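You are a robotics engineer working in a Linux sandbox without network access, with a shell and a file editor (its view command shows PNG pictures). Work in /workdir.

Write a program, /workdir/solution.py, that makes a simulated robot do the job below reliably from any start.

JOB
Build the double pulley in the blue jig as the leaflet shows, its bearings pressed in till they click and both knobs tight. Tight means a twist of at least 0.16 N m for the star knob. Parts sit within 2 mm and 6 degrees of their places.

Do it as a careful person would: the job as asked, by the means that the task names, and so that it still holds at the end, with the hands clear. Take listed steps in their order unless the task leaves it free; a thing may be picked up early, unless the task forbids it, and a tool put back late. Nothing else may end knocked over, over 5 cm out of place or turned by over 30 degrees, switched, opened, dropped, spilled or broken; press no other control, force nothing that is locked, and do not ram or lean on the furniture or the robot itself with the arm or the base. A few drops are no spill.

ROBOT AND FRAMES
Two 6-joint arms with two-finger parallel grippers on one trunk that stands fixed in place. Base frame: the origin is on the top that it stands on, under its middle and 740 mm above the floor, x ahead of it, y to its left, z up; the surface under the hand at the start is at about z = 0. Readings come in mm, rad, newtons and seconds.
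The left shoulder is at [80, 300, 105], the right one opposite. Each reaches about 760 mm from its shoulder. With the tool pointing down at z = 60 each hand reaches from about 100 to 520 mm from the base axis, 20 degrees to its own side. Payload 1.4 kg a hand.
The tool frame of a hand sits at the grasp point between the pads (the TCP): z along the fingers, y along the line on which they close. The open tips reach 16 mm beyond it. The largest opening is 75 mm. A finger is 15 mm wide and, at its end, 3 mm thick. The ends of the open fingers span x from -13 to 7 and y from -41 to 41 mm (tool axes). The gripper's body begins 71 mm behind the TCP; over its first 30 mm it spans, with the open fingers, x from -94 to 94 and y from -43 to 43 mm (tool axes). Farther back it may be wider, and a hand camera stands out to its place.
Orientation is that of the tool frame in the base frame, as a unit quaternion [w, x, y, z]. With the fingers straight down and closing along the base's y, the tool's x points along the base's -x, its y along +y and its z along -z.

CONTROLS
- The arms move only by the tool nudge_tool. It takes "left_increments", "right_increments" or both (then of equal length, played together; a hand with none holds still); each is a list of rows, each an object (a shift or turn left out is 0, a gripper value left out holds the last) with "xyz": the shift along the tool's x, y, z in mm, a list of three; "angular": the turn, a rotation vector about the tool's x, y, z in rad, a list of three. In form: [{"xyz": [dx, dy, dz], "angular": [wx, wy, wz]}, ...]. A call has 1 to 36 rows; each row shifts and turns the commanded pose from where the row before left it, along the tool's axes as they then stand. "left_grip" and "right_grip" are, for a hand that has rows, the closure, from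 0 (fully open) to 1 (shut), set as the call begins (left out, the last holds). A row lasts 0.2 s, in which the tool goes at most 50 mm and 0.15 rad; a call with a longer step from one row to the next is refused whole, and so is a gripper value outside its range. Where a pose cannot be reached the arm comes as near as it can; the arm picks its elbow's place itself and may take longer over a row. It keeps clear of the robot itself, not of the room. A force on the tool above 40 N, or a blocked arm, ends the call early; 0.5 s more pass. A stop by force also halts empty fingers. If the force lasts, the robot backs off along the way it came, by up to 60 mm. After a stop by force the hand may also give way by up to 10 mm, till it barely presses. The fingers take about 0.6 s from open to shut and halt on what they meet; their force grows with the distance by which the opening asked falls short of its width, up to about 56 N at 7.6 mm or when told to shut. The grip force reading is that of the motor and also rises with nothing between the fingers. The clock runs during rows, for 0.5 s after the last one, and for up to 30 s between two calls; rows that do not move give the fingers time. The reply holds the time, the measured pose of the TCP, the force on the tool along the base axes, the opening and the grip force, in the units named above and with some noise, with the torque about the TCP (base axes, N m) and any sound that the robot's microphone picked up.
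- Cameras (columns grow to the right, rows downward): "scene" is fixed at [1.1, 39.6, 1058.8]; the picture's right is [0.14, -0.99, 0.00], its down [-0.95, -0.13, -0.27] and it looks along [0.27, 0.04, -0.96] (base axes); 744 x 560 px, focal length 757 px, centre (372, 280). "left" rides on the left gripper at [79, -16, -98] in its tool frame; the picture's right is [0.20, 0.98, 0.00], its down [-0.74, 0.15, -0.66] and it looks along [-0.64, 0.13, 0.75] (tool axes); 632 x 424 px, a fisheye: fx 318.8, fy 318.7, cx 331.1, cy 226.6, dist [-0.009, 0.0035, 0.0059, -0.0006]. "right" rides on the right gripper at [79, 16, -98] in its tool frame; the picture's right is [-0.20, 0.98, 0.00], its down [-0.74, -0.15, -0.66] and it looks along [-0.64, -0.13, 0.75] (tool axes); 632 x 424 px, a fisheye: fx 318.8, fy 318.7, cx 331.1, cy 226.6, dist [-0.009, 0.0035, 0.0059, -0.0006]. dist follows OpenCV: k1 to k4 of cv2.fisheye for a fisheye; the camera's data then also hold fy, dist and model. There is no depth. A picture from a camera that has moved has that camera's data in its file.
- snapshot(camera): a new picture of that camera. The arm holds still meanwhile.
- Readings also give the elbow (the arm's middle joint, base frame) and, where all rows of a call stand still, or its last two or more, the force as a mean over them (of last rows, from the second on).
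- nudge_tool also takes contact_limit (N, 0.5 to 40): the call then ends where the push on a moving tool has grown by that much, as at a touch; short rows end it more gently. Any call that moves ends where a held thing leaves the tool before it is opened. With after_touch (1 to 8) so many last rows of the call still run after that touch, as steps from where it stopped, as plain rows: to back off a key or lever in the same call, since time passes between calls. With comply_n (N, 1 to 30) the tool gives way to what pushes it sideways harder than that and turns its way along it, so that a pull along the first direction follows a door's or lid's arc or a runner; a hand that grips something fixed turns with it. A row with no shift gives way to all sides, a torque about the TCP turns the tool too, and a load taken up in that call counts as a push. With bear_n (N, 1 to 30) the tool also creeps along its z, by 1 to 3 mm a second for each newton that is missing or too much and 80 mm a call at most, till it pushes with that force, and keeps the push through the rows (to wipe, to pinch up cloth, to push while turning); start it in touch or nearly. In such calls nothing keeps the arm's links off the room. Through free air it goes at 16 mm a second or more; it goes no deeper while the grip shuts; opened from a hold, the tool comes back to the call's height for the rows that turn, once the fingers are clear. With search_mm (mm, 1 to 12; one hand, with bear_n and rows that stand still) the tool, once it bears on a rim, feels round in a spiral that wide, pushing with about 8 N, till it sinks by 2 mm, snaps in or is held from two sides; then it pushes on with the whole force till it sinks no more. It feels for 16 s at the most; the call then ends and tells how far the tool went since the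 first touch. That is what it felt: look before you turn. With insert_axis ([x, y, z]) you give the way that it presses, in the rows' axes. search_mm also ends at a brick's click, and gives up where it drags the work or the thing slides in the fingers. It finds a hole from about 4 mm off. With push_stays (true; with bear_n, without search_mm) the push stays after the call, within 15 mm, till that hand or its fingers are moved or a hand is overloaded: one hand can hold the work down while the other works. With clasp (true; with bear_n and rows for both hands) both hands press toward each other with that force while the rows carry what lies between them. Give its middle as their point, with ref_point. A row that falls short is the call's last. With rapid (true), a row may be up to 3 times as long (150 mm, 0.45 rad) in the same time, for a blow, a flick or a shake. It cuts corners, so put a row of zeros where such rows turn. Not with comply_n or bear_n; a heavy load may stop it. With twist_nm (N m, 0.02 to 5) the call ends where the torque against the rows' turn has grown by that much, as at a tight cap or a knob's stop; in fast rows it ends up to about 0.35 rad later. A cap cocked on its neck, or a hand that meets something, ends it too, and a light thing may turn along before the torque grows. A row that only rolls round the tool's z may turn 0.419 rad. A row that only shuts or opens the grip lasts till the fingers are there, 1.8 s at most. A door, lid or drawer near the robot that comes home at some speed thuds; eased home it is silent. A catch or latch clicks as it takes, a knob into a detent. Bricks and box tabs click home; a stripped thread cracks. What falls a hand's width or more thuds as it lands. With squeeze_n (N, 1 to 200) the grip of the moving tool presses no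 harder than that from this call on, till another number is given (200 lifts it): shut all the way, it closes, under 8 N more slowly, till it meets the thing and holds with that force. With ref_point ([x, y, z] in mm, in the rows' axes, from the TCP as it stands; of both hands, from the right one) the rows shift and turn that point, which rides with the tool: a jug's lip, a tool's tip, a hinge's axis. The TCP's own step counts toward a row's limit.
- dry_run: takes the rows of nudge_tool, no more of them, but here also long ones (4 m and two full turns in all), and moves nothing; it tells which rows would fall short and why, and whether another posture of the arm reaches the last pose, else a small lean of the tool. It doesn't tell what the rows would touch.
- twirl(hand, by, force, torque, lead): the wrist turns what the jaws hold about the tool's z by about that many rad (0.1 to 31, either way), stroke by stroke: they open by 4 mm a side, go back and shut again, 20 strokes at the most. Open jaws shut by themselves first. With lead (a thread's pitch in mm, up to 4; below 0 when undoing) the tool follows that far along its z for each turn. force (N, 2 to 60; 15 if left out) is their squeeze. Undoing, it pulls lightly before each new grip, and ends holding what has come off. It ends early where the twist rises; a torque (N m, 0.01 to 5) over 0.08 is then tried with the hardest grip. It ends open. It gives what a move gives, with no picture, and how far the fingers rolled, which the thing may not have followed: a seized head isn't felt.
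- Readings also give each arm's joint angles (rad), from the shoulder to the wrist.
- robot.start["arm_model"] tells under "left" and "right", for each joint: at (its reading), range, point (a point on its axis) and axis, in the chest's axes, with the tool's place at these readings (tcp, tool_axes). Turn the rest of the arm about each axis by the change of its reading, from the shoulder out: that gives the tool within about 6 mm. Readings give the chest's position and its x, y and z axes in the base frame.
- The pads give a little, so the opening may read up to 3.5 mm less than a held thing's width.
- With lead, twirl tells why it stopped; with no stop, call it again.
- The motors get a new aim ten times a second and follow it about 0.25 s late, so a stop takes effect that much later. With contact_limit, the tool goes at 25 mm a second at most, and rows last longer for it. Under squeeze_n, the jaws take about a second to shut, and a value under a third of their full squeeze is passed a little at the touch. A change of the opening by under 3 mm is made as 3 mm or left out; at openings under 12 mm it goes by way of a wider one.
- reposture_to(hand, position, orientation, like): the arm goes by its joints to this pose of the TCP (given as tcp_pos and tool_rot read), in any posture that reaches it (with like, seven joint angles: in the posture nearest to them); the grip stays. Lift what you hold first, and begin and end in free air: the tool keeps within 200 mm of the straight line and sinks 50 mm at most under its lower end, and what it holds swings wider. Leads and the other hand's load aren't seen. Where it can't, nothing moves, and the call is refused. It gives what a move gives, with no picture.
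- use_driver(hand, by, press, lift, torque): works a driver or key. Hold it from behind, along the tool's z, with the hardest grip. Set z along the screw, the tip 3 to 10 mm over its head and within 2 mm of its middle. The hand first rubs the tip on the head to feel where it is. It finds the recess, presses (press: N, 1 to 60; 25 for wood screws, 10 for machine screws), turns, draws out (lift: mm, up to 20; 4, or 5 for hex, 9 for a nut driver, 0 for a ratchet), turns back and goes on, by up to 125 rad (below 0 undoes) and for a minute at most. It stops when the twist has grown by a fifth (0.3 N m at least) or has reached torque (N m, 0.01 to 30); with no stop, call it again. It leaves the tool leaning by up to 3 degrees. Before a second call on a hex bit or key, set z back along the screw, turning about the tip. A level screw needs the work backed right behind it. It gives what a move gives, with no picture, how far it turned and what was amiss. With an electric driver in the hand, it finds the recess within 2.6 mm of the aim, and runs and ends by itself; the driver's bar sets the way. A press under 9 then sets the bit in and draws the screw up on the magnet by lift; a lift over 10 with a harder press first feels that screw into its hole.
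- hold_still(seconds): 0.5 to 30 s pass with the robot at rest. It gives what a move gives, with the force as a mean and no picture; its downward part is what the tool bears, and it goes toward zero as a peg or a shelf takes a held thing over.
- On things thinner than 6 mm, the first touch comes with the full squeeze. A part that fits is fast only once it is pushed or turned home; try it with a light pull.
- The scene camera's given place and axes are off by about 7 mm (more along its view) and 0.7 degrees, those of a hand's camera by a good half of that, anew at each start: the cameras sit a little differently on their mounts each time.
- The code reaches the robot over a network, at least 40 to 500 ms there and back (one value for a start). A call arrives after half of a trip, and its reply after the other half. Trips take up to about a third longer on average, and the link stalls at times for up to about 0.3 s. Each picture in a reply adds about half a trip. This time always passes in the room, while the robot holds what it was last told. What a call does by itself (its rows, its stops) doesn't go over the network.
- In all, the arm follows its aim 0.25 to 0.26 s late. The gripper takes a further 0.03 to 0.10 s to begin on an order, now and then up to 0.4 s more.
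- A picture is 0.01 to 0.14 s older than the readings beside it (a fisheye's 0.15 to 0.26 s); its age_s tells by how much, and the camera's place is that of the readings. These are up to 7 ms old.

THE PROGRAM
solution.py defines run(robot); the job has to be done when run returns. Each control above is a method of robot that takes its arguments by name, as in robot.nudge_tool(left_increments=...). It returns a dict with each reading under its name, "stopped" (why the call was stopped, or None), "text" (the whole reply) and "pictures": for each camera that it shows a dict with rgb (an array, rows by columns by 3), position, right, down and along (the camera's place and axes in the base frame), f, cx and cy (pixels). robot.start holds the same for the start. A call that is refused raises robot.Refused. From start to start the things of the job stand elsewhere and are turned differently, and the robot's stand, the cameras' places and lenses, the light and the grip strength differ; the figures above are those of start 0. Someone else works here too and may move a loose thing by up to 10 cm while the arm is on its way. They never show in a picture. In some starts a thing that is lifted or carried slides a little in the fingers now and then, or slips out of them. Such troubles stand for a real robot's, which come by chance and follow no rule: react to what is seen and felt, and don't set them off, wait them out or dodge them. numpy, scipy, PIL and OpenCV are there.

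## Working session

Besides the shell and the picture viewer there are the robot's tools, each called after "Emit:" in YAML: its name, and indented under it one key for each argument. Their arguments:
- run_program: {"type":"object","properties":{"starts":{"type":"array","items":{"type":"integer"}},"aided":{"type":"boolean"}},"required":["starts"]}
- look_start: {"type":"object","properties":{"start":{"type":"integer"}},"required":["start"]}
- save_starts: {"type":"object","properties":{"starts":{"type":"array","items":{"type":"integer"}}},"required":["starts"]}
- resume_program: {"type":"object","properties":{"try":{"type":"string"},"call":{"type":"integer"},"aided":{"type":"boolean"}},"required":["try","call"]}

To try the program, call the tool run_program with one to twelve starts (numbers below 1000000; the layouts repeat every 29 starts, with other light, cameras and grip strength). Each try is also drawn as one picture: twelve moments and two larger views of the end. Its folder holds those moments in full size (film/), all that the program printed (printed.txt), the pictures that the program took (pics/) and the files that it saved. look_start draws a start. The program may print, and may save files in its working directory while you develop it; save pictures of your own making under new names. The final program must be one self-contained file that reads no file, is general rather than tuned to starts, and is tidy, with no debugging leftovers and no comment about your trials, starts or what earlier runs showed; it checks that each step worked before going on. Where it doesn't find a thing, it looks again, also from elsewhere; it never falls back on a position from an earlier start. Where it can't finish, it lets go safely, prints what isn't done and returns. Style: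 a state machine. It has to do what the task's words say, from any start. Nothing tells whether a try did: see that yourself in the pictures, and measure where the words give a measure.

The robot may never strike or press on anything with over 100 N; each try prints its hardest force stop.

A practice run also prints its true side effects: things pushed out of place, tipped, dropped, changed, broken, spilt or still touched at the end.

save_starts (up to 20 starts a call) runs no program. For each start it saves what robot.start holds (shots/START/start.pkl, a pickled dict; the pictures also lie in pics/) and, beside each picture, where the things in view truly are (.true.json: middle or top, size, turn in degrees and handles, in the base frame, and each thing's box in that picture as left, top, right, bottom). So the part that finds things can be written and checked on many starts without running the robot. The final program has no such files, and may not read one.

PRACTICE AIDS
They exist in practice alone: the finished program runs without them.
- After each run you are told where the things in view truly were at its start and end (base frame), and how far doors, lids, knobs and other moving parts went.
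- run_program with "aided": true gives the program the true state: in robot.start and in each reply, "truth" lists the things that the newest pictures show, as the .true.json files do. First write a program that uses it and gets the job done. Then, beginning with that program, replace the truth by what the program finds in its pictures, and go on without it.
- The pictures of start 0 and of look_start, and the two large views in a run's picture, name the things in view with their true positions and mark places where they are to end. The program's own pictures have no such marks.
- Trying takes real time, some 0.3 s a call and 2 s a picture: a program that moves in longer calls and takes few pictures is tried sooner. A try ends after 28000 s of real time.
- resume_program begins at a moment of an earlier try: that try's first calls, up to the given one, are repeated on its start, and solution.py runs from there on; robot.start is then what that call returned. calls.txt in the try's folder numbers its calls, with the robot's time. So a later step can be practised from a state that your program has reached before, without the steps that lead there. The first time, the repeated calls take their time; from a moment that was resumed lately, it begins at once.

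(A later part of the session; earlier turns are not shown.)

View /workdir/tmp/a.png

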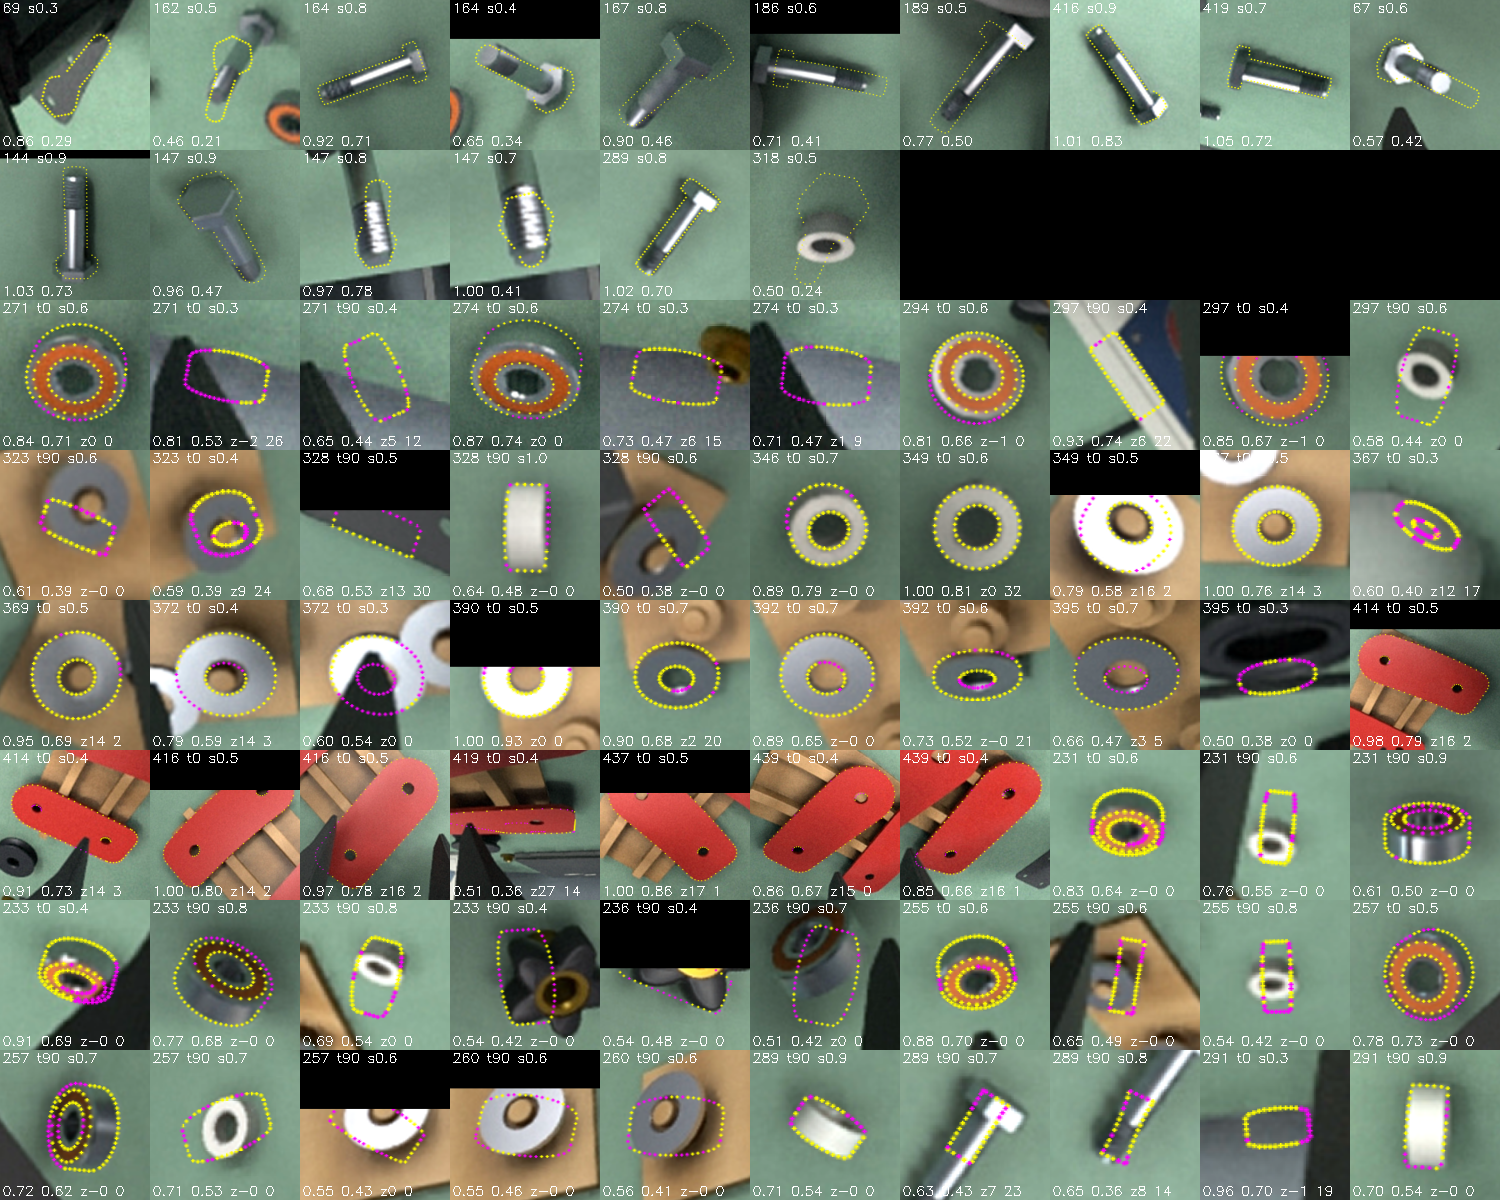

